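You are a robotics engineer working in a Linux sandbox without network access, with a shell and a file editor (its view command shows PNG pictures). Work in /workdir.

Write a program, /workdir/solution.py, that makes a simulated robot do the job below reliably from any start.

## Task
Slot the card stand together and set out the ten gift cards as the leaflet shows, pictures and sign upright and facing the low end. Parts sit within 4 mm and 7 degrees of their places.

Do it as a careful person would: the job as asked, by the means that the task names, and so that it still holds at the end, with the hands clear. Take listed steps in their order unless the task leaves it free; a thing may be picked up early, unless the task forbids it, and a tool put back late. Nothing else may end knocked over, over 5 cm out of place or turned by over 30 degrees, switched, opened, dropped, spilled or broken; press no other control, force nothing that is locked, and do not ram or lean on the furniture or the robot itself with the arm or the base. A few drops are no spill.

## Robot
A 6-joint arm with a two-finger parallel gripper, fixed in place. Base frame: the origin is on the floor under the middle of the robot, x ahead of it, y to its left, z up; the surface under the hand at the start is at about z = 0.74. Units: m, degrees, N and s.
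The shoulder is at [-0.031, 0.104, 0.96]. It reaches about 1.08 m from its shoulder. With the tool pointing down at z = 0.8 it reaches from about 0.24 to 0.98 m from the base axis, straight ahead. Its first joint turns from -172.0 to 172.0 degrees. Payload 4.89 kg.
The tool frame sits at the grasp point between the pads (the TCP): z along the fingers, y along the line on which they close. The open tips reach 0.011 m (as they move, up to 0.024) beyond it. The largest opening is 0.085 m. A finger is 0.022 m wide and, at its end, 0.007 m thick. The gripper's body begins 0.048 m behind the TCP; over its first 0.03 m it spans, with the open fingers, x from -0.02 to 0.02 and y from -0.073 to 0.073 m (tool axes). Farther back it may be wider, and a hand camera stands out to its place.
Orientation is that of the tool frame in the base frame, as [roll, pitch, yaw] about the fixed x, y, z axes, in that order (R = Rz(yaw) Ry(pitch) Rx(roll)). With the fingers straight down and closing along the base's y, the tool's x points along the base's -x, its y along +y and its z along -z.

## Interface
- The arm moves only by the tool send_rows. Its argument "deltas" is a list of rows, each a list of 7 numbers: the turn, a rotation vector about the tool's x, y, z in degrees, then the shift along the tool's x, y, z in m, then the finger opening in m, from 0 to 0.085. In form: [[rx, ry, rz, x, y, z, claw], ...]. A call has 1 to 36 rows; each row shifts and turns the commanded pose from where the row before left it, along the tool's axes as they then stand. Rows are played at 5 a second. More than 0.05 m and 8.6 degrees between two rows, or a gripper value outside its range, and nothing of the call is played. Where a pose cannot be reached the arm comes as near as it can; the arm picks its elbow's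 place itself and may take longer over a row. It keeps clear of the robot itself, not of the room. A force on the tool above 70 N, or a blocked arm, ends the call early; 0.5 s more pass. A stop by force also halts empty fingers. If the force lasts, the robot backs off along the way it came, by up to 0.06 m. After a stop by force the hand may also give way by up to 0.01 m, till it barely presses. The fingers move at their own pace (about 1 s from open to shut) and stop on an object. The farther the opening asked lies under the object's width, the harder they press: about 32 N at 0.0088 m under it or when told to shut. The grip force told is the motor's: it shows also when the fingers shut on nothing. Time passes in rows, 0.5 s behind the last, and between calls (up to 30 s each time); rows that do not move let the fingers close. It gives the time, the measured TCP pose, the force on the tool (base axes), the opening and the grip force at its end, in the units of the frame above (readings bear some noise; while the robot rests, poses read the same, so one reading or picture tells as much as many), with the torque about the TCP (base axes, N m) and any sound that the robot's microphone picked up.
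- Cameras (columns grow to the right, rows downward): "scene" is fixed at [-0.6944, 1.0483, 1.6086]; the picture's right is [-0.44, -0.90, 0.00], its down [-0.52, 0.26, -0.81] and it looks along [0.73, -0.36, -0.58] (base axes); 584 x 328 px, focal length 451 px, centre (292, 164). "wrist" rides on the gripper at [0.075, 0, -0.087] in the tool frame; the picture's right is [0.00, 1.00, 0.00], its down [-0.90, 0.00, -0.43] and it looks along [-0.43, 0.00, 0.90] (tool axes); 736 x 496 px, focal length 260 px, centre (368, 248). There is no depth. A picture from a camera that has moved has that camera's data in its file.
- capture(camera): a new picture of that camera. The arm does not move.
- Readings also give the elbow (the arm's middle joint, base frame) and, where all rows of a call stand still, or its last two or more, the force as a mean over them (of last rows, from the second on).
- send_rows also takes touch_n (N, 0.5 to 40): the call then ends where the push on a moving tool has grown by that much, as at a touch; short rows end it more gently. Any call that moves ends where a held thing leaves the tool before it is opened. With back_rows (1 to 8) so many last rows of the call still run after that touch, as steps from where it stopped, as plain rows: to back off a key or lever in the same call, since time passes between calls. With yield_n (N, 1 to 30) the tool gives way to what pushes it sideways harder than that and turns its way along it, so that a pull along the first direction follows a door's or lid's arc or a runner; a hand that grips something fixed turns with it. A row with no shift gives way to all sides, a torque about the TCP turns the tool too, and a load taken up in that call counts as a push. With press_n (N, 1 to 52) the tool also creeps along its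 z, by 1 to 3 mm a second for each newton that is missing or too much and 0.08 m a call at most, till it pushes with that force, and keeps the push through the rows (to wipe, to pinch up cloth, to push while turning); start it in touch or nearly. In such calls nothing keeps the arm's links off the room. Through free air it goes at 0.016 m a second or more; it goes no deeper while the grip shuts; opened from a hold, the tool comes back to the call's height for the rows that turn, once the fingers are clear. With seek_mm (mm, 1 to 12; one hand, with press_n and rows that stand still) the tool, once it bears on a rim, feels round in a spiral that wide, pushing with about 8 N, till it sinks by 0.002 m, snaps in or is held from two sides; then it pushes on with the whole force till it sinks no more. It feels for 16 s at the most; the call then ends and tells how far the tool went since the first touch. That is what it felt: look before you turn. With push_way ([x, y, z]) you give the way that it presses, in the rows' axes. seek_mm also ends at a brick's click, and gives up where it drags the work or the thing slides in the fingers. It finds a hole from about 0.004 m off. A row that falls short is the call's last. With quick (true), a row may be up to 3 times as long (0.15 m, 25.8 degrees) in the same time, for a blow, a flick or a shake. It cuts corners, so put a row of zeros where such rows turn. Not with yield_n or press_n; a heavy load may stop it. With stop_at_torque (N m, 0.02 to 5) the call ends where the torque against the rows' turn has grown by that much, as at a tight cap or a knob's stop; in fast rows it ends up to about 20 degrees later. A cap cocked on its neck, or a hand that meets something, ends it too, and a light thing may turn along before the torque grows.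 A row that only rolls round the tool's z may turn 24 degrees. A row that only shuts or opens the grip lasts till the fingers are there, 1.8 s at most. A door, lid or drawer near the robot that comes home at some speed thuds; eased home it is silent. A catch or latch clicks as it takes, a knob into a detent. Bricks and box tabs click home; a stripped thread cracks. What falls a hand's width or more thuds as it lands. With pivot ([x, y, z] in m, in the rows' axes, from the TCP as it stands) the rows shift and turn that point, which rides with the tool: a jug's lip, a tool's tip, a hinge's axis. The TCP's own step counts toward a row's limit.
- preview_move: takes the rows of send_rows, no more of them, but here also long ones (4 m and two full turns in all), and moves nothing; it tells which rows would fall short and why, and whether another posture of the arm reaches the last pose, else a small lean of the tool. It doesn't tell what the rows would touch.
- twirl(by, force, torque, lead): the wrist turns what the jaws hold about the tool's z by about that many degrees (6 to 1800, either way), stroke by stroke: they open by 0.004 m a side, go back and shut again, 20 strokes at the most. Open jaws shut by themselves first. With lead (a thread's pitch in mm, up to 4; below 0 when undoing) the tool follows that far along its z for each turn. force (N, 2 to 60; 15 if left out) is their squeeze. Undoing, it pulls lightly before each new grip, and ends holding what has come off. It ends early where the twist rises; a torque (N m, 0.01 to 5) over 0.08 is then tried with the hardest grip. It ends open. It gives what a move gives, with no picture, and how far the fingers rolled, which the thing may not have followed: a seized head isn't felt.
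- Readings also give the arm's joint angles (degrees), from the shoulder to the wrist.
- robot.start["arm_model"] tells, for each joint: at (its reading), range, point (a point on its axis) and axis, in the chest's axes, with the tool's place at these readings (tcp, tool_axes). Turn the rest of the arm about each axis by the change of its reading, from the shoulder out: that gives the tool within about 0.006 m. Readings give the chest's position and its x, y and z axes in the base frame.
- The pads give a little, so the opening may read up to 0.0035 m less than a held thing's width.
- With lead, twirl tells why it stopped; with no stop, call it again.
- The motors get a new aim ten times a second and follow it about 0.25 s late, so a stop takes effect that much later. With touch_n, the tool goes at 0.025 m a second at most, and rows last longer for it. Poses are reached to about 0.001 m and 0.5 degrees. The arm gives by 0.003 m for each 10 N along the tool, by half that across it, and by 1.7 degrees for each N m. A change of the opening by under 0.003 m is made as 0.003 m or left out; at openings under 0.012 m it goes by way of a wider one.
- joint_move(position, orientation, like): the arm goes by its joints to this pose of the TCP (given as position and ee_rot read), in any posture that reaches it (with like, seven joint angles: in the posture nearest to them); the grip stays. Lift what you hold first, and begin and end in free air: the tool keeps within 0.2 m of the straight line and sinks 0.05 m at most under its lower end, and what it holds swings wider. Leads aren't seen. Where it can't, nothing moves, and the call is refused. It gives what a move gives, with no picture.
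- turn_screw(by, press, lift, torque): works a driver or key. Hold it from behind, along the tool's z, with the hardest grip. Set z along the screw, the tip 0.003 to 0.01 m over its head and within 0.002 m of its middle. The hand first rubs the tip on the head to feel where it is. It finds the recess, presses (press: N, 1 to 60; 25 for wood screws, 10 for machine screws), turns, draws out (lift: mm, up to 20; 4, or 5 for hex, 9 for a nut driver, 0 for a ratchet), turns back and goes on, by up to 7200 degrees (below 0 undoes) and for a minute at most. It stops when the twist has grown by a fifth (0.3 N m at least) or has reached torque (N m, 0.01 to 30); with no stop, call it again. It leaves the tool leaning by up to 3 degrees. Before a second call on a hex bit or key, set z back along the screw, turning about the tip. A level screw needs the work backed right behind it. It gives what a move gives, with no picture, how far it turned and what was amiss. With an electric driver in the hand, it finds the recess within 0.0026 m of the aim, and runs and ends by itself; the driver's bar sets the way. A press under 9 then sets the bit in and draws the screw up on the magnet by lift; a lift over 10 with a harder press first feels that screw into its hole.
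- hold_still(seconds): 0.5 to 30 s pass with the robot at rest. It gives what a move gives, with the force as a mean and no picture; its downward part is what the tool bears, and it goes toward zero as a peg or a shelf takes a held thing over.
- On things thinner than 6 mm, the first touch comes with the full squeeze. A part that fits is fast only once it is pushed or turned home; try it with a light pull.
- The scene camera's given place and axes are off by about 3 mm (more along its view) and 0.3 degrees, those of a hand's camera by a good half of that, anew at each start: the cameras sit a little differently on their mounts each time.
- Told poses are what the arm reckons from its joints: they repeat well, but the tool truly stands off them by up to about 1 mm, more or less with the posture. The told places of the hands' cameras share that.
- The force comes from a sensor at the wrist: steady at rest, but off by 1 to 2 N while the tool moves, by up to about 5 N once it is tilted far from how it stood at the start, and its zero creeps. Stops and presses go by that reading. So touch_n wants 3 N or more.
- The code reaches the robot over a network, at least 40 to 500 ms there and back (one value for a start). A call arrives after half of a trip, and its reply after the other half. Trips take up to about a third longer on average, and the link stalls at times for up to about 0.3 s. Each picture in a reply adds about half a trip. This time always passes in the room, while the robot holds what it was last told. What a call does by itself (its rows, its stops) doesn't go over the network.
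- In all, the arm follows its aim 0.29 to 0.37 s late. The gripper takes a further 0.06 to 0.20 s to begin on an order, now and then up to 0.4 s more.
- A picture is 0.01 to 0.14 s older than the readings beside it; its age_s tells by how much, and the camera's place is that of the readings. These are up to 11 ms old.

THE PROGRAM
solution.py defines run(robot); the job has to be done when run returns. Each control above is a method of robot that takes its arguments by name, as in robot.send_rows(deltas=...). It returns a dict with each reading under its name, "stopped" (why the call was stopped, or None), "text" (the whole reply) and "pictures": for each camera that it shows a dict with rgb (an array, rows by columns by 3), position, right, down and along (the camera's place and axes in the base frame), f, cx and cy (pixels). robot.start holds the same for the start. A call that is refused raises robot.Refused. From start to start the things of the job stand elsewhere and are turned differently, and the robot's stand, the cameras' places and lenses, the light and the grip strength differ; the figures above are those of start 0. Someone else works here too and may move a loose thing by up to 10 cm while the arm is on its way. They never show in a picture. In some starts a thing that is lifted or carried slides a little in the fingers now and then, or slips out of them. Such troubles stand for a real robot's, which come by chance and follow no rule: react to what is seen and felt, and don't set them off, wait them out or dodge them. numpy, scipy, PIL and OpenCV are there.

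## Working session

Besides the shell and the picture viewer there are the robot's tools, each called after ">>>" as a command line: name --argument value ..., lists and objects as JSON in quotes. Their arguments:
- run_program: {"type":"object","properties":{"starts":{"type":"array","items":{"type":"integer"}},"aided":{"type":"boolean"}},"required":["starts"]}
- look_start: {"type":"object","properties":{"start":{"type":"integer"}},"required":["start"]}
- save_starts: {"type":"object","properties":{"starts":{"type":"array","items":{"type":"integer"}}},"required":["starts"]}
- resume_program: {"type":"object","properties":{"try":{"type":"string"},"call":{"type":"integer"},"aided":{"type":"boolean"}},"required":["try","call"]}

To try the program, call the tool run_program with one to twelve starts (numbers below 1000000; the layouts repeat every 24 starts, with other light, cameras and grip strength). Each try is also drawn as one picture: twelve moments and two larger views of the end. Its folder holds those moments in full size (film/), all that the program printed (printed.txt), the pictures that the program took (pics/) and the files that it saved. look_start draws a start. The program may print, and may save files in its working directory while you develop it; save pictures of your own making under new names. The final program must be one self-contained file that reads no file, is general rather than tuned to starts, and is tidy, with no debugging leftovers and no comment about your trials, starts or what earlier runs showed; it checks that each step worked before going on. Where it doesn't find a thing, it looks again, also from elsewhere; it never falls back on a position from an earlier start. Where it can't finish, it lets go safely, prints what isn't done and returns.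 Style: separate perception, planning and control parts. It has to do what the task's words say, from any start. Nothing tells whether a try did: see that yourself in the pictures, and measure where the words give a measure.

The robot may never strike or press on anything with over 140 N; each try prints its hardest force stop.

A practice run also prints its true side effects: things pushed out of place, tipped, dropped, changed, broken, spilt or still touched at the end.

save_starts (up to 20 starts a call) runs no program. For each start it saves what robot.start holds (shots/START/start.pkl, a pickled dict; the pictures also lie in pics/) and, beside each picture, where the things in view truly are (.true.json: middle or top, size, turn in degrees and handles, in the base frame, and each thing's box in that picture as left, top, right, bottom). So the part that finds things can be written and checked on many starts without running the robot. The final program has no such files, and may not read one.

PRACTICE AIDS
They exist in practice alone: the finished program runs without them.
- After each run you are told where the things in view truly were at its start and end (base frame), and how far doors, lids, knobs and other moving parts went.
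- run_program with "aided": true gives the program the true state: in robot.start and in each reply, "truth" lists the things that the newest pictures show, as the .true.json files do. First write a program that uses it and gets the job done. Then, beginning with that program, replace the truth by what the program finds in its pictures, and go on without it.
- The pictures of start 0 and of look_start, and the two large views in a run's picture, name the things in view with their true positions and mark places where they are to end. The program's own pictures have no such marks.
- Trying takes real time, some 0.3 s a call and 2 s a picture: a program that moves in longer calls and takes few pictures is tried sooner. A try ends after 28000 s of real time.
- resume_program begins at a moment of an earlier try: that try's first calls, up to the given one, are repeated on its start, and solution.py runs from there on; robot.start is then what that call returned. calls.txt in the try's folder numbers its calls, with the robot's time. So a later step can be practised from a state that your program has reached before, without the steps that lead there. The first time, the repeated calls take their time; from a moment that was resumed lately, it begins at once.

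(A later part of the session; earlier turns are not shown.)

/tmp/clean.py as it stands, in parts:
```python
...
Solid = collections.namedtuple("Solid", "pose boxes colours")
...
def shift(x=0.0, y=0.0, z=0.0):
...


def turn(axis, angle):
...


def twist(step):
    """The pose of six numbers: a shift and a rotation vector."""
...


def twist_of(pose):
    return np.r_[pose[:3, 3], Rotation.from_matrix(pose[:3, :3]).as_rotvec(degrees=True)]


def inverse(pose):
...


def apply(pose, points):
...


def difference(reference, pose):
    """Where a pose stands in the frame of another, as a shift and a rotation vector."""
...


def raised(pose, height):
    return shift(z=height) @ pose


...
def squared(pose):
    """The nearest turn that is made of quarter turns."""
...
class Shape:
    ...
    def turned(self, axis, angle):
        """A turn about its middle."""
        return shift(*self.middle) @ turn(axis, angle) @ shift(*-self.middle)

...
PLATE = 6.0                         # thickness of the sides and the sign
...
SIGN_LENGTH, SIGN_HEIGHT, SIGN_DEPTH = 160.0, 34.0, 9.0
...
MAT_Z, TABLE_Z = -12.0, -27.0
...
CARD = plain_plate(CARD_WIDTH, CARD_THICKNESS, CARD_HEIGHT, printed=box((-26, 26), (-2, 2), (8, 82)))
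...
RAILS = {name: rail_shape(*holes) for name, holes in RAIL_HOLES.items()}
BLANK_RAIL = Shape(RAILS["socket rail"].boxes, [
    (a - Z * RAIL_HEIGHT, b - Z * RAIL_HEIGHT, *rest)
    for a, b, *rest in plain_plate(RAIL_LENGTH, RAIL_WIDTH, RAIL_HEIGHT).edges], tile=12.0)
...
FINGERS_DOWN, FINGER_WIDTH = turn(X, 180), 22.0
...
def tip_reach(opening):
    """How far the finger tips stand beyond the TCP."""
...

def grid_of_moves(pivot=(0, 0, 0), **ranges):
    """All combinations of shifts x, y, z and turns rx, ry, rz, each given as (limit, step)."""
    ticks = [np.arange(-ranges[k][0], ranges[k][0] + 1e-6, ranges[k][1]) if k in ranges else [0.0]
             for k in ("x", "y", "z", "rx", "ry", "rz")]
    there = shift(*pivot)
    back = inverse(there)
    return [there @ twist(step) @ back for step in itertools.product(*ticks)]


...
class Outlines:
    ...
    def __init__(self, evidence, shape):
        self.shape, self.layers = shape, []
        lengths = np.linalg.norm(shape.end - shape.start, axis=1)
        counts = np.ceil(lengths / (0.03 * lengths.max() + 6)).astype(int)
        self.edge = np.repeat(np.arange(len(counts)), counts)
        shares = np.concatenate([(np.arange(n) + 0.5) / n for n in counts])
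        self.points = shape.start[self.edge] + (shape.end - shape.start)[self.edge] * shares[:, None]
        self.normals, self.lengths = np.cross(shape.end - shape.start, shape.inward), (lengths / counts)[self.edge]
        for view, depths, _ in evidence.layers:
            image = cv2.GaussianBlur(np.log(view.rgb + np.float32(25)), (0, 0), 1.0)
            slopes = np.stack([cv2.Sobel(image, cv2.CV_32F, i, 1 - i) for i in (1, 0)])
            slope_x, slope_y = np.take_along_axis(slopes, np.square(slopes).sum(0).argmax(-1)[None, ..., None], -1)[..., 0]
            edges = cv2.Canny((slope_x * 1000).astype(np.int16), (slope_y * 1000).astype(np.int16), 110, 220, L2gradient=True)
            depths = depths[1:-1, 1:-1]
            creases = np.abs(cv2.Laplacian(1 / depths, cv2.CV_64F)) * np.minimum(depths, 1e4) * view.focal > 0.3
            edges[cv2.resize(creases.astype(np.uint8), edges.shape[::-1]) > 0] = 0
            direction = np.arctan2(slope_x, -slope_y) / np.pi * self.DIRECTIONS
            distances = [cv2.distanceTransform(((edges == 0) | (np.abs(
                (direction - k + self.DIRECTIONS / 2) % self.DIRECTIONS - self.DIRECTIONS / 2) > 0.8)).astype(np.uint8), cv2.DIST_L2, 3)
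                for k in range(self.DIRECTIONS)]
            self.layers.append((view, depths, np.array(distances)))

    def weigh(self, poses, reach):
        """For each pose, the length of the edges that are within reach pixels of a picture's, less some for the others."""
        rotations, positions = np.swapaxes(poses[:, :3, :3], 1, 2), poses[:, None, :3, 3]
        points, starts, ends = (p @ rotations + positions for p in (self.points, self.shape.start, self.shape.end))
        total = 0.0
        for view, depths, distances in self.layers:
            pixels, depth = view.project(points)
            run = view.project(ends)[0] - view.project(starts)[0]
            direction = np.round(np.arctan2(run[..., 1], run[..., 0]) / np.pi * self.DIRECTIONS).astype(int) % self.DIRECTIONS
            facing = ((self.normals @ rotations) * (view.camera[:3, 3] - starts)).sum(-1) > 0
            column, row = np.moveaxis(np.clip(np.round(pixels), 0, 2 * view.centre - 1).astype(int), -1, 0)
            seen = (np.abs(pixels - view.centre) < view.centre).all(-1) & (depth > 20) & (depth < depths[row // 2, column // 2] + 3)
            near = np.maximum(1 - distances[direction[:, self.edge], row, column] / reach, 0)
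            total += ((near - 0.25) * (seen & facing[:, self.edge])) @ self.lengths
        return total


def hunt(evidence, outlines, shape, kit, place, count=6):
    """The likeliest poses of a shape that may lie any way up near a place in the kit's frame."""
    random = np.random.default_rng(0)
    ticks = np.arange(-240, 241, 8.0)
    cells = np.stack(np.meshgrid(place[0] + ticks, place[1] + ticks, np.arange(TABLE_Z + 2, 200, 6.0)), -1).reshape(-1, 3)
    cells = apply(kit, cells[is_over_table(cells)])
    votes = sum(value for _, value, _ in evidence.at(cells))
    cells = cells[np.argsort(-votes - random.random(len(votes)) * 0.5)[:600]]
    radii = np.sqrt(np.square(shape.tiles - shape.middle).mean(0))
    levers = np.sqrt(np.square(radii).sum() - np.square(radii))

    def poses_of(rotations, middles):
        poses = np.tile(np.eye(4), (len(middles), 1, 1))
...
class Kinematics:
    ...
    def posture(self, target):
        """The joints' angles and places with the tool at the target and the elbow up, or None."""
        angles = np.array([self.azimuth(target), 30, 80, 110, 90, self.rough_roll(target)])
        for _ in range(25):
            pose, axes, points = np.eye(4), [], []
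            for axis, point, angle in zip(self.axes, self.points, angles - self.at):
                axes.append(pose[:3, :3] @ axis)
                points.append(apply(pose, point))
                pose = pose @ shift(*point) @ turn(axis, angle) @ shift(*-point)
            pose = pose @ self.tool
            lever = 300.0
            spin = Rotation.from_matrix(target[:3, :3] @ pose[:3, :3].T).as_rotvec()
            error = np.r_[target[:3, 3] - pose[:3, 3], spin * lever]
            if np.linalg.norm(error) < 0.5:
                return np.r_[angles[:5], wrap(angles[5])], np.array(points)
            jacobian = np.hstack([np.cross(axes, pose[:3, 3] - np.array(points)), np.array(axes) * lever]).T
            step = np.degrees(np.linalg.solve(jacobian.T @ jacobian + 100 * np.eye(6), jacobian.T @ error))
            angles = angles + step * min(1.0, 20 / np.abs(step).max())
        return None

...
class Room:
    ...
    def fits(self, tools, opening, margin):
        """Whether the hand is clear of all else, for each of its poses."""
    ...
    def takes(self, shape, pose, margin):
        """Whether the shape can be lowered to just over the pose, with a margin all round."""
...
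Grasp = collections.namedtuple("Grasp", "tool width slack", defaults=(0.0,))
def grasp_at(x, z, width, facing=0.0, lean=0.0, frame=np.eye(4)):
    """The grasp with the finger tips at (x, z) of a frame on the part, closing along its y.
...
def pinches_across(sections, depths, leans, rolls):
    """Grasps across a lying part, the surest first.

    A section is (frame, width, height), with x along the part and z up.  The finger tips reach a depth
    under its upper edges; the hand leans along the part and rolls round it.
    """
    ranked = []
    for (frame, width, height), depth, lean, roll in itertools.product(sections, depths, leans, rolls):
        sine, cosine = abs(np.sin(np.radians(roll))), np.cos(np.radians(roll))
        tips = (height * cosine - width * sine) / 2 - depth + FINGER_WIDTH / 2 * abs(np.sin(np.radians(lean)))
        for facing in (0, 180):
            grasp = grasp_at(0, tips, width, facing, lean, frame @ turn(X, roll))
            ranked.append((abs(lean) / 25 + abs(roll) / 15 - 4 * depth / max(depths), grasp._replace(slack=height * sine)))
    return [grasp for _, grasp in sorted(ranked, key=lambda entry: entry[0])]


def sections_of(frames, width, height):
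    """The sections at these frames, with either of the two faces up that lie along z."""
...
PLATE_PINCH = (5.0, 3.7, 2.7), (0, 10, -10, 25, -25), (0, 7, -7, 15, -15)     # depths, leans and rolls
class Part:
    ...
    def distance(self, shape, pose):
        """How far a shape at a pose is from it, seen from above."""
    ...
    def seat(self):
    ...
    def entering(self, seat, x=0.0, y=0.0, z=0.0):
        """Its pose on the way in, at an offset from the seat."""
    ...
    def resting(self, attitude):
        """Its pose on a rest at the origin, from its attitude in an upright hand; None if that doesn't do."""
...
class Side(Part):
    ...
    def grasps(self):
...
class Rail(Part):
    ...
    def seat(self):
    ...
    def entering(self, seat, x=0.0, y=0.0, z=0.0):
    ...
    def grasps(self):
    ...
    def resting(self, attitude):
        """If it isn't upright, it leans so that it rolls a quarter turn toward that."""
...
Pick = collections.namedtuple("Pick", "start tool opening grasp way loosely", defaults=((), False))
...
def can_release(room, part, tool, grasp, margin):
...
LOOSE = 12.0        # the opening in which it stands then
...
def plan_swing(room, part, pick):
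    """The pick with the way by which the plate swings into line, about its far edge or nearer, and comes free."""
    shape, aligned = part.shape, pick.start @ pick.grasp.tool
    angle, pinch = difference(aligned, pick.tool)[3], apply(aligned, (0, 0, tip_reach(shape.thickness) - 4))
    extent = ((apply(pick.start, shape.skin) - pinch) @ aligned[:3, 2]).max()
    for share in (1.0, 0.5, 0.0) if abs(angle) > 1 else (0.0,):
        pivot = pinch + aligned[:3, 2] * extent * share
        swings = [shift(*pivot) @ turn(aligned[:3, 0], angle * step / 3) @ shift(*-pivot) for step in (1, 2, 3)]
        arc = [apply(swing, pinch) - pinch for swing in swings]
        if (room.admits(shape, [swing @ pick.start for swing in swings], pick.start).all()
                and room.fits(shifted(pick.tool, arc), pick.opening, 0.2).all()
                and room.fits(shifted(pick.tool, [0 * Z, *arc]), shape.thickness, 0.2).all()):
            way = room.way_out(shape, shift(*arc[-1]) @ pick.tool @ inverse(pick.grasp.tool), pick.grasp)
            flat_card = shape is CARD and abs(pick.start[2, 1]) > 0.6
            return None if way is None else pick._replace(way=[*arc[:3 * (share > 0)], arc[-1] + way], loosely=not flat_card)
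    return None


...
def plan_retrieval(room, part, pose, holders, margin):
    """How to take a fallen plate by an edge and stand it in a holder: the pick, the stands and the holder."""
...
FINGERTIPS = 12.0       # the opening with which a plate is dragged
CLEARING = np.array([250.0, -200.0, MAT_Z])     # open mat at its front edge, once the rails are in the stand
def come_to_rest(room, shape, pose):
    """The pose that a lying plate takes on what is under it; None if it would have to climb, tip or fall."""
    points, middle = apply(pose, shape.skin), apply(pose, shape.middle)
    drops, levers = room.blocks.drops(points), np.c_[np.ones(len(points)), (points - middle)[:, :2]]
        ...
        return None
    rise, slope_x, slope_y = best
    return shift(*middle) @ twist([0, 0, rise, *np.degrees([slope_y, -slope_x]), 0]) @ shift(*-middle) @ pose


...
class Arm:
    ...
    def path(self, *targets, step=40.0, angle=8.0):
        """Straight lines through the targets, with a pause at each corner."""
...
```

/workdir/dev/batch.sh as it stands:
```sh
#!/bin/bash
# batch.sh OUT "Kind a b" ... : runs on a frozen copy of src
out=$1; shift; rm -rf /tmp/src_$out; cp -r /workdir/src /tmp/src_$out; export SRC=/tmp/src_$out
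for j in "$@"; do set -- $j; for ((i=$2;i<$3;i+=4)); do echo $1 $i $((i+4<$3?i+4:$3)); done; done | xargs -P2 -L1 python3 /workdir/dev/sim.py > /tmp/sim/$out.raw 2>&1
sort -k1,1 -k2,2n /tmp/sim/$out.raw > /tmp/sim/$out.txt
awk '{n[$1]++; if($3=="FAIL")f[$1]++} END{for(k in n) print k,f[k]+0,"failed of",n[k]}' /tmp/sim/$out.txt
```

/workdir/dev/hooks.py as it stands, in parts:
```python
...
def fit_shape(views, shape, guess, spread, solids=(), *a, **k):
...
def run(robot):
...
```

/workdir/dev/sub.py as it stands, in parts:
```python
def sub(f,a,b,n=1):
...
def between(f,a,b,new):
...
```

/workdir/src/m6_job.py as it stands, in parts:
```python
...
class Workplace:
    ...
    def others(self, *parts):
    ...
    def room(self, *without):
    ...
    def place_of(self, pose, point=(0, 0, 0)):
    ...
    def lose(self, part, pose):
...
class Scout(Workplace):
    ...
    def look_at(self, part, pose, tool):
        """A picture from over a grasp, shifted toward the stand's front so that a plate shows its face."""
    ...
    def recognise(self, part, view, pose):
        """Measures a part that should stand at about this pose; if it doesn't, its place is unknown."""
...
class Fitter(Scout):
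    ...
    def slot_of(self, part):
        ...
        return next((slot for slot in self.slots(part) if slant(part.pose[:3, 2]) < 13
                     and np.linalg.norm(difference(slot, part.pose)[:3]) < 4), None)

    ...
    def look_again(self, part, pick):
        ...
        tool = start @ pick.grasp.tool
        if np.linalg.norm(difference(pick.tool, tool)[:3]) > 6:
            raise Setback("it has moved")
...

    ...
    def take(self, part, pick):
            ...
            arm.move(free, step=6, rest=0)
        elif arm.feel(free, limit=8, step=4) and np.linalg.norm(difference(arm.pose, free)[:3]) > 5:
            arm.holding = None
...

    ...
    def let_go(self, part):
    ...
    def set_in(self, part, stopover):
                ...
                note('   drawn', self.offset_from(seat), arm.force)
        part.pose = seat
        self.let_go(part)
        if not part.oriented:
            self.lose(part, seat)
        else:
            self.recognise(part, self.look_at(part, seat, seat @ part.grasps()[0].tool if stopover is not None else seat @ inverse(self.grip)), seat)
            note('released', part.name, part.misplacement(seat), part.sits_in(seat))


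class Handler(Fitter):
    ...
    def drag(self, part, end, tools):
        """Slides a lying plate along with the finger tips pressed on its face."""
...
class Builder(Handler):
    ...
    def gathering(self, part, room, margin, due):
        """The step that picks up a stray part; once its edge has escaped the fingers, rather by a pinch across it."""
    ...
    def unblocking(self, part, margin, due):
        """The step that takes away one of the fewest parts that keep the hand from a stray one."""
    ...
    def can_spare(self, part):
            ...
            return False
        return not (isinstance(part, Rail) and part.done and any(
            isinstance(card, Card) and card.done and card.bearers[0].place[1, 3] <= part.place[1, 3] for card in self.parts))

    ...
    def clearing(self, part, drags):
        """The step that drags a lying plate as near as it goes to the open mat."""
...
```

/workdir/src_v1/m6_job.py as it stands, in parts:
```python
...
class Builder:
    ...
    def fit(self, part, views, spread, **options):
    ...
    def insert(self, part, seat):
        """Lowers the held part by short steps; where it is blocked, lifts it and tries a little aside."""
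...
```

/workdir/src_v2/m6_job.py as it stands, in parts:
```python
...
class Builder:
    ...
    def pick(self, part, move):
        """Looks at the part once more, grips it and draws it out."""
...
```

```bash
cd /workdir; awk 'length>120 {print FILENAME":"FNR": "$0}' src/m*.py | grep -v -E "note(_found|_slide)?\(" 
```

```text
src/m1_geometry.py:147:         turned, offsets = into @ poses[pose, :3, :3] @ body.axes[own], into @ (middles[pose, own] - self.middles[other])[..., None]
src/m3_perception.py:326:         signs = ((1 - wood, inside), (wood, ~inside), (1 - dark, slot), (1 - black, socket), (black, inside & ~slot & ~socket))
src/m3_perception.py:441:         strain = np.linalg.norm(difference(start, fit.pose) / spread) + np.linalg.norm(difference(guess, start)[:3]) / 1.5
src/m3_perception.py:506:             slope_x, slope_y = np.take_along_axis(slopes, np.square(slopes).sum(0).argmax(-1)[None, ..., None], -1)[..., 0]
src/m3_perception.py:507:             edges = cv2.Canny((slope_x * 1000).astype(np.int16), (slope_y * 1000).astype(np.int16), 110, 220, L2gradient=True)
src/m3_perception.py:513:                 (direction - k + self.DIRECTIONS / 2) % self.DIRECTIONS - self.DIRECTIONS / 2) > 0.8)).astype(np.uint8), cv2.DIST_L2, 3)
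src/m3_perception.py:518:         """For each pose, the length of the edges that are within reach pixels of a picture's, less some for the others."""
src/m3_perception.py:525:             direction = np.round(np.arctan2(run[..., 1], run[..., 0]) / np.pi * self.DIRECTIONS).astype(int) % self.DIRECTIONS
src/m3_perception.py:528:             seen = (np.abs(pixels - view.centre) < view.centre).all(-1) & (depth > 20) & (depth < depths[row // 2, column // 2] + 3)
src/m3_perception.py:538:     cells = np.stack(np.meshgrid(place[0] + ticks, place[1] + ticks, np.arange(TABLE_Z + 2, 200, 6.0)), -1).reshape(-1, 3)
src/m3_perception.py:629:     """The correlation of two prints at their best small offset, lessened if the first is faint; None if little was seen."""
src/m3_perception.py:675:     return name, fit_shape(views, RAILS[name], pose, (3, 1, 1, 2, 0.5, 0.5), solids, (3, 2, 2), pivot=BLANK_RAIL.middle).pose
src/m4_planning.py:186:     return Grasp(frame @ shift(x, 0, z) @ turn(Y, lean) @ turn(Z, facing) @ FINGERS_DOWN @ shift(z=-tip_reach(width)), width)
src/m4_planning.py:201:             ranked.append((abs(lean) / 25 + abs(roll) / 15 - 4 * depth / max(depths), grasp._replace(slack=height * sine)))
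src/m4_planning.py:391:         return shift(*pinch) @ turn(Y, -np.degrees(slide / pinch[2])) @ shift(*-pinch) if pinch[2] > 55 else shift(x=slide)
src/m4_planning.py:395:         wings = [grasp_at(0, z, PLATE, facing, lean) for lean, z in ((0, 65), (15, 68), (25, 70)) for facing in (0, 180)]
src/m4_planning.py:412:     pinches = pinches_across(sections_of([shift(x, 0, SIGN_HEIGHT / 2) @ turn(X, 90) for x in (0, 30, -30, 55, -55, 68, -68)],
src/m4_planning.py:452:     return next((holder for holder in holders if can_release(room, part, part.entering(holder) @ grasp.tool, grasp, 2.0)), None)
src/m4_planning.py:522:         if (room.takes(shape, pose, 7.0) and room.fits([raised(tool, up) for tool in tools for up in (0, 30)], LOOSE, 5).all()
src/m4_planning.py:529:     """The stands by which a held plate is turned upright, a quarter turn at a time, and the holder that then takes it."""
src/m4_planning.py:573:                         picks.append((merit, Pick(np.eye(4), grasp_at(0, -depth, opening, facing, 0, tipped).tool, opening, grasp)))
src/m4_planning.py:591:             return None if way is None else pick._replace(way=[*arc[:3 * (share > 0)], arc[-1] + way], loosely=not flat_card)
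src/m4_planning.py:637:                 and (not part.stands or plan_retrieval(room, part, rest @ part.resting(squared(turned)), holders, 0.3))):
src/m4_planning.py:686:     return [face @ shift(x, y) @ turn(Z, yaw) @ grasp_at(0, 11 * np.sin(np.radians(abs(lean))), FINGERTIPS, 0, lean).tool
src/m4_planning.py:687:             for x, y in ((0, 0), (14, 0), (-14, 0), (0, 14), (0, -14)) for lean in (0, 20, -20) for yaw in range(0, 360, 45)]
src/m6_job.py:37:         suspected = [Solid(pose, part.shape.boxes, ()) for part in self.parts if part.pose is None for pose in part.suspected]
src/m6_job.py:106:                 for place in ((-30, 0, 150, 0, 0), (0, -10, 130, -90, 15), (0, 20, 160, -90, -12), (30, 0, 150, 180, 0)):
src/m6_job.py:300:         return apply(inverse(seat), (self.arm.pose @ self.grip)[:3, 3]) - apply(inverse(seat), self.held.entering(seat)[:3, 3])
src/m6_job.py:359:         for offsets, looking in ((near, False), (near, True), (far, False)) if part.drift else ((near, False), (far, False)):
src/m6_job.py:430:             self.recognise(part, self.look_at(part, seat, seat @ part.grasps()[0].tool if stopover is not None else seat @ inverse(self.grip)), seat)
src/m6_job.py:563:         targets = [holder for holder in holders if stray.distance(part.shape, holder) > stray.distance(part.shape, start) + 30]
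src/m6_job.py:594:             isinstance(card, Card) and card.done and card.bearers[0].place[1, 3] <= part.place[1, 3] for card in self.parts))
src/m6_job.py:611:         drag = min(drags, key=lambda drag: np.linalg.norm(self.place_of(drag[0], part.shape.middle) - CLEARING), default=None)
src/m6_job.py:620:                 or self.gathering(part, room, narrow, due) or self.unblocking(part, narrow, due) or self.clearing(part, drags))
```

```bash
cd /workdir; cat > /tmp/e3.py <<'EOF'
import sys; sys.path.insert(0,'/workdir/dev')
from sub import *
sub(1,'''def twist_of(pose):''','''def about(point, move):
    """A move made about a point instead of the origin."""
    return shift(*point) @ move @ shift(*np.negative(point))


def twist_of(pose):''')
sub(1,'''        turned, offsets = into @ poses[pose, :3, :3] @ body.axes[own], into @ (middles[pose, own] - self.middles[other])[..., None]
''','''        turned = into @ poses[pose, :3, :3] @ body.axes[own]
        offsets = into @ (middles[pose, own] - self.middles[other])[..., None]
''')
sub(2,"return shift(*self.middle) @ turn(axis, angle) @ shift(*-self.middle)","return about(self.middle, turn(axis, angle))")
sub(3,'''def grid_of_moves(pivot=(0, 0, 0), **ranges):''','''def grid_of_moves(**ranges):''')
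sub(3,'''    there = shift(*pivot)
    back = inverse(there)
    return [there @ twist(step) @ back for step in itertools.product(*ticks)]''','''    return [twist(step) for step in itertools.product(*ticks)]''')
sub(3,'''(1 - black, socket), (black, inside & ~slot & ~socket))''','''(1 - black, socket),
                 (black, inside & ~slot & ~socket))''')
sub(3,'''        strain = np.linalg.norm(difference(start, fit.pose) / spread) + np.linalg.norm(difference(guess, start)[:3]) / 1.5
''','''        strain = np.linalg.norm(difference(start, fit.pose) / spread) + distance_of(guess, start) / 1.5
''')
sub(1,'''def raised(pose, height):''','''def distance_of(pose, other):
    return np.linalg.norm(pose[:3, 3] - other[:3, 3])


def raised(pose, height):''')
sub(6,"np.linalg.norm(difference(slot, part.pose)[:3]) < 4","distance_of(slot, part.pose) < 4")
sub(6,"np.linalg.norm(difference(pick.tool, tool)[:3]) > 6","distance_of(pick.tool, tool) > 6")
sub(6,"np.linalg.norm(difference(arm.pose, free)[:3]) > 5","distance_of(arm.pose, free) > 5")
between(3,"        for view, depths, _ in evidence.layers:","        rotations, positions = np.swapaxes(poses[:, :3, :3], 1, 2), poses[:, None, :3, 3]\n        points, starts",'''        for view, depths, _ in evidence.layers:
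            self.layers.append((view, depths[1:-1, 1:-1], self.edge_distances(view, depths[1:-1, 1:-1])))

    def edge_distances(self, view, depths):
        """For each direction, how far each pixel is from an edge of that direction."""
        image = cv2.GaussianBlur(np.log(view.rgb + np.float32(25)), (0, 0), 1.0)
        slopes = np.stack([cv2.Sobel(image, cv2.CV_32F, i, 1 - i) for i in (1, 0)])
        steepest = np.square(slopes).sum(0).argmax(-1)[None, ..., None]
        slope_x, slope_y = np.take_along_axis(slopes, steepest, -1)[..., 0]
        edges = cv2.Canny(*((slope * 1000).astype(np.int16) for slope in (slope_x, slope_y)), 110, 220, L2gradient=True)
        creases = np.abs(cv2.Laplacian(1 / depths, cv2.CV_64F)) * np.minimum(depths, 1e4) * view.focal > 0.3
        edges[cv2.resize(creases.astype(np.uint8), edges.shape[::-1]) > 0] = 0
        direction, half = np.arctan2(slope_x, -slope_y) / np.pi * self.DIRECTIONS, self.DIRECTIONS / 2
        blanks = [(edges == 0) | (np.abs((direction - k + half) % self.DIRECTIONS - half) > 0.8)
                  for k in range(self.DIRECTIONS)]
        return np.array([cv2.distanceTransform(blank.astype(np.uint8), cv2.DIST_L2, 3) for blank in blanks])

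    def weigh(self, poses, reach):
        """For each pose, the length of the edges within reach pixels of a picture's, less some for the others."""
''')
sub(3,'''            direction = np.round(np.arctan2(run[..., 1], run[..., 0]) / np.pi * self.DIRECTIONS).astype(int) % self.DIRECTIONS
''','''            angle = np.arctan2(run[..., 1], run[..., 0])
            direction = np.round(angle / np.pi * self.DIRECTIONS).astype(int) % self.DIRECTIONS
''')
sub(3,'''            seen = (np.abs(pixels - view.centre) < view.centre).all(-1) & (depth > 20) & (depth < depths[row // 2, column // 2] + 3)
''','''            seen = (np.abs(pixels - view.centre) < view.centre).all(-1) & (depth > 20)
            seen &= depth < depths[row // 2, column // 2] + 3
''')
sub(3,'''    ticks = np.arange(-240, 241, 8.0)
    cells = np.stack(np.meshgrid(place[0] + ticks, place[1] + ticks, np.arange(TABLE_Z + 2, 200, 6.0)), -1).reshape(-1, 3)''','''    ticks, heights = np.arange(-240, 241, 8.0), np.arange(TABLE_Z + 2, 200, 6.0)
    cells = np.stack(np.meshgrid(place[0] + ticks, place[1] + ticks, heights), -1).reshape(-1, 3)''')
sub(3,"The correlation of two prints at their best small offset, lessened if the first is faint; None if little was seen.","How two prints correlate at their best small offset, less if the first is faint; None if little was seen.")
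sub(3,'''    return name, fit_shape(views, RAILS[name], pose, (3, 1, 1, 2, 0.5, 0.5), solids, (3, 2, 2), pivot=BLANK_RAIL.middle).pose''','''    fit = fit_shape(views, RAILS[name], pose, (3, 1, 1, 2, 0.5, 0.5), solids, (3, 2, 2), pivot=BLANK_RAIL.middle)
    return name, fit.pose''')
sub(4,'''    return Grasp(frame @ shift(x, 0, z) @ turn(Y, lean) @ turn(Z, facing) @ FINGERS_DOWN @ shift(z=-tip_reach(width)), width)''','''    tips = frame @ shift(x, 0, z) @ turn(Y, lean) @ turn(Z, facing) @ FINGERS_DOWN
    return Grasp(tips @ shift(z=-tip_reach(width)), width)''')
sub(4,'''        for facing in (0, 180):
            grasp = grasp_at(0, tips, width, facing, lean, frame @ turn(X, roll))
            ranked.append((abs(lean) / 25 + abs(roll) / 15 - 4 * depth / max(depths), grasp._replace(slack=height * sine)))''','''        risk = abs(lean) / 25 + abs(roll) / 15 - 4 * depth / max(depths)
        for facing in (0, 180):
            grasp = grasp_at(0, tips, width, facing, lean, frame @ turn(X, roll))
            ranked.append((risk, grasp._replace(slack=height * sine)))''')
sub(4,"return shift(*pinch) @ turn(Y, -np.degrees(slide / pinch[2])) @ shift(*-pinch) if pinch[2] > 55 else shift(x=slide)","return about(pinch, turn(Y, -np.degrees(slide / pinch[2]))) if pinch[2] > 55 else shift(x=slide)")
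sub(4,'''        wings = [grasp_at(0, z, PLATE, facing, lean) for lean, z in ((0, 65), (15, 68), (25, 70)) for facing in (0, 180)]''','''        wings = [grasp_at(0, z, PLATE, facing, lean)
                 for lean, z in ((0, 65), (15, 68), (25, 70)) for facing in (0, 180)]''')
sub(4,'''    pinches = pinches_across(sections_of([shift(x, 0, SIGN_HEIGHT / 2) @ turn(X, 90) for x in (0, 30, -30, 55, -55, 68, -68)],
                                         SIGN_HEIGHT, PLATE), *PLATE_PINCH)''','''    HOLDS = (0, 30, -30, 55, -55, 68, -68)
    pinches = pinches_across(
        sections_of([shift(x, 0, SIGN_HEIGHT / 2) @ turn(X, 90) for x in HOLDS], SIGN_HEIGHT, PLATE), *PLATE_PINCH)''')
sub(4,'''    return next((holder for holder in holders if can_release(room, part, part.entering(holder) @ grasp.tool, grasp, 2.0)), None)''','''    return next((holder for holder in holders
                 if can_release(room, part, part.entering(holder) @ grasp.tool, grasp, 2.0)), None)''')
sub(4,'''        if (room.takes(shape, pose, 7.0) and room.fits([raised(tool, up) for tool in tools for up in (0, 30)], LOOSE, 5).all()
''','''        if (room.takes(shape, pose, 7.0)
                and room.fits([raised(tool, up) for tool in tools for up in (0, 30)], LOOSE, 5).all()
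''')
sub(4,"The stands by which a held plate is turned upright, a quarter turn at a time, and the holder that then takes it.","The stands that turn a held plate upright, a quarter turn at a time, and the holder that then takes it.")
sub(4,'''                        picks.append((merit, Pick(np.eye(4), grasp_at(0, -depth, opening, facing, 0, tipped).tool, opening, grasp)))''','''                        tool = grasp_at(0, -depth, opening, facing, 0, tipped).tool
                        picks.append((merit, Pick(np.eye(4), tool, opening, grasp)))''')
sub(4,'''            flat_card = shape is CARD and abs(pick.start[2, 1]) > 0.6
            return None if way is None else pick._replace(way=[*arc[:3 * (share > 0)], arc[-1] + way], loosely=not flat_card)''','''            if way is None:
                return None
            flat_card = shape is CARD and abs(pick.start[2, 1]) > 0.6
            return pick._replace(way=[*arc[:3 * (share > 0)], arc[-1] + way], loosely=not flat_card)''')
sub(4,"swings = [shift(*pivot) @ turn(aligned[:3, 0], angle * step / 3) @ shift(*-pivot) for step in (1, 2, 3)]","swings = [about(pivot, turn(aligned[:3, 0], angle * step / 3)) for step in (1, 2, 3)]")
sub(4,"pose = pose @ shift(*point) @ turn(axis, angle) @ shift(*-point)","pose = pose @ about(point, turn(axis, angle))")
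sub(4,"return shift(*middle) @ twist([0, 0, rise, *np.degrees([slope_y, -slope_x]), 0]) @ shift(*-middle) @ pose","return about(middle, twist([0, 0, rise, *np.degrees([slope_y, -slope_x]), 0])) @ pose")
sub(4,'''                and (not part.stands or plan_retrieval(room, part, rest @ part.resting(squared(turned)), holders, 0.3))):
            return rest @ pose''','''                and (not part.stands
                     or plan_retrieval(room, part, rest @ part.resting(squared(turned)), holders, 0.3))):
            return rest @ pose''')
sub(4,'''    return [face @ shift(x, y) @ turn(Z, yaw) @ grasp_at(0, 11 * np.sin(np.radians(abs(lean))), FINGERTIPS, 0, lean).tool
            for x, y in ((0, 0), (14, 0), (-14, 0), (0, 14), (0, -14)) for lean in (0, 20, -20) for yaw in range(0, 360, 45)]''','''    tools = [grasp_at(0, FINGER_WIDTH / 2 * abs(np.sin(np.radians(lean))), FINGERTIPS, 0, lean).tool
             for lean in (0, 20, -20)]
    return [face @ shift(x, y) @ turn(Z, yaw) @ tool
            for x, y in ((0, 0), (14, 0), (-14, 0), (0, 14), (0, -14)) for tool in tools for yaw in range(0, 360, 45)]''')
sub(6,'''        suspected = [Solid(pose, part.shape.boxes, ()) for part in self.parts if part.pose is None for pose in part.suspected]''','''        suspected = [Solid(pose, part.shape.boxes, ())
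                     for part in self.parts if part.pose is None for pose in part.suspected]''')
sub(6,'''                for place in ((-30, 0, 150, 0, 0), (0, -10, 130, -90, 15), (0, 20, 160, -90, -12), (30, 0, 150, 180, 0)):
''','''                for place in ((-30, 0, 150, 0), (0, -10, 130, -90, 15), (0, 20, 160, -90, -12), (30, 0, 150, 180)):
''')
sub(6,'''        return apply(inverse(seat), (self.arm.pose @ self.grip)[:3, 3]) - apply(inverse(seat), self.held.entering(seat)[:3, 3])''','''        return seat[:3, :3].T @ (self.arm.pose @ self.grip - self.held.entering(seat))[:3, 3]''')
sub(6,'''        for offsets, looking in ((near, False), (near, True), (far, False)) if part.drift else ((near, False), (far, False)):
''','''        for offsets, looking in [(near, False), *[(near, True)] * (part.drift > 0), (far, False)]:
''')
sub(6,'''        part.pose = seat
        self.let_go(part)
        if not part.oriented:
            self.lose(part, seat)
        else:
            self.recognise(part, self.look_at(part, seat, seat @ part.grasps()[0].tool if stopover is not None else seat @ inverse(self.grip)), seat)
''','''        part.pose = seat
        self.let_go(part)
        if not part.oriented:
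            self.lose(part, seat)
        else:
            tool = seat @ (inverse(self.grip) if stopover is None else part.grasps()[0].tool)
            self.recognise(part, self.look_at(part, seat, tool), seat)
''')
sub(6,'''        targets = [holder for holder in holders if stray.distance(part.shape, holder) > stray.distance(part.shape, start) + 30]''','''        farther = stray.distance(part.shape, start) + 30
        targets = [holder for holder in holders if stray.distance(part.shape, holder) > farther]''')
sub(6,'''        return not (isinstance(part, Rail) and part.done and any(
            isinstance(card, Card) and card.done and card.bearers[0].place[1, 3] <= part.place[1, 3] for card in self.parts))''','''        rows = [card.bearers[0].place[1, 3] for card in self.parts if isinstance(card, Card) and card.done]
        return not (isinstance(part, Rail) and part.done and any(row <= part.place[1, 3] for row in rows))''')
sub(6,'''        drag = min(drags, key=lambda drag: np.linalg.norm(self.place_of(drag[0], part.shape.middle) - CLEARING), default=None)
        return drag and functools.partial(self.drag, part, *drag)''','''        left = [np.linalg.norm(self.place_of(end, part.shape.middle) - CLEARING) for end, _ in drags]
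        return drags and functools.partial(self.drag, part, *drags[np.argmin(left)])''')
sub(6,'''                or self.gathering(part, room, narrow, due) or self.unblocking(part, narrow, due) or self.clearing(part, drags))''','''                or self.gathering(part, room, narrow, due) or self.unblocking(part, narrow, due)
                or self.clearing(part, drags))''')
EOF
python3 /tmp/e3.py; grep -n "grid_of_moves(" src/*.py | grep pivot; python3 dev/strip.py /tmp/clean.py; ./build.sh src/m6_job.py dev/hooks.py; mkdir -p /tmp/sim; timeout 500 dev/batch.sh q1 "Card 0 8" "Topper 0 8" "Side 0 4" "Sign 0 4"; cat /tmp/sim/q1.txt
```

```text
unused: []
undefined: []
unused in slid {'pinch'}
unused in unblock {'part'}
2612 lines; over 125: []
Sign 0 failed of 4
Side 0 failed of 4
Topper 0 failed of 8
Card 2 failed of 8
Card 0 ok   teal card  ([41, -8, 44], 101, 11) msUsRm   29N 17s
Card 1 ok   orange car ([-235, -55, 5], 0, 90) msRsm   27N 19s
Card 2 FAIL white card ([34, 29, 44], 88, 2) msRss NO PLAN ['white car'] 27N 8s
Card 3 ok   red card   ([-229, 39, 7], 144, 90) msRsDsRm NO PLAN  29N 21s
Card 4 ok   yellow car ([-302, -52, 4], 0, 90) msRsm   28N 12s
Card 5 ok   green card ([-169, -52, 8], 143, 90) msRm   28N 11s
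Card 6 FAIL orange car ([-40, 38, 31], 73, 91) ms NO PLAN ['orange ca'] 29N 6s
Card 7 ok   teal card  ([14, -32, 28], 1, 89) msRsRm   28N 19s
Side 0 ok   right side ([57, 30, 3], 180, 90) msLsRm   19N 13s
Side 1 ok   right side ([62, -143, 1], 169, 80) msRm   18N 14s
Side 2 ok   left side  ([-89, -11, 44], 90, 0) msRm   18N 13s
Side 3 ok   left side  ([-60, -143, 1], 11, 80) msRm   18N 13s
Sign 0 ok   sign       ([43, -109, 3], 0, 90) msLsRsRm   29N 26s
Sign 1 ok   sign       ([250, -96, 5], 90, 0) msRm   26N 11s
Sign 2 ok   sign       ([142, -120, -2], 9, 98) msLsRsRm   29N 22s
Sign 3 ok   sign       ([286, -122, 5], 90, 0) msRm   28N 11s
Topper 0 ok   right butt ([127, 58, 151], 90, 0) ms   26N 2s
Topper 1 ok   right butt ([255, 7, -8], 0, 90) msmm   26N 13s
Topper 2 ok   left butte ([73, -132, 4], 90, 77) msmm   29N 12s
Topper 3 ok   left butte ([223, -31, -8], 180, 90) msLsmm   28N 15s
Topper 4 ok   right butt ([243, 78, 5], 90, 77) msmsmm   26N 20s
Topper 5 ok   right butt ([236, 64, 4], 90, 76) msm   21N 7s
Topper 6 ok   right butt ([240, 68, 4], 90, 77) msmm   26N 8s
Topper 7 ok   right butt ([128, 57, 151], 91, 1) ms   26N 2s
```

```bash
cd /workdir; python3 dev/strip.py; nohup dev/batch.sh c1 "Card 8 200" > /tmp/sim/c1.out 2>&1 &
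```

```text
unused: []
undefined: []
unused in slid {'pinch'}
unused in unblock {'part'}
2612 lines; over 125: []
```

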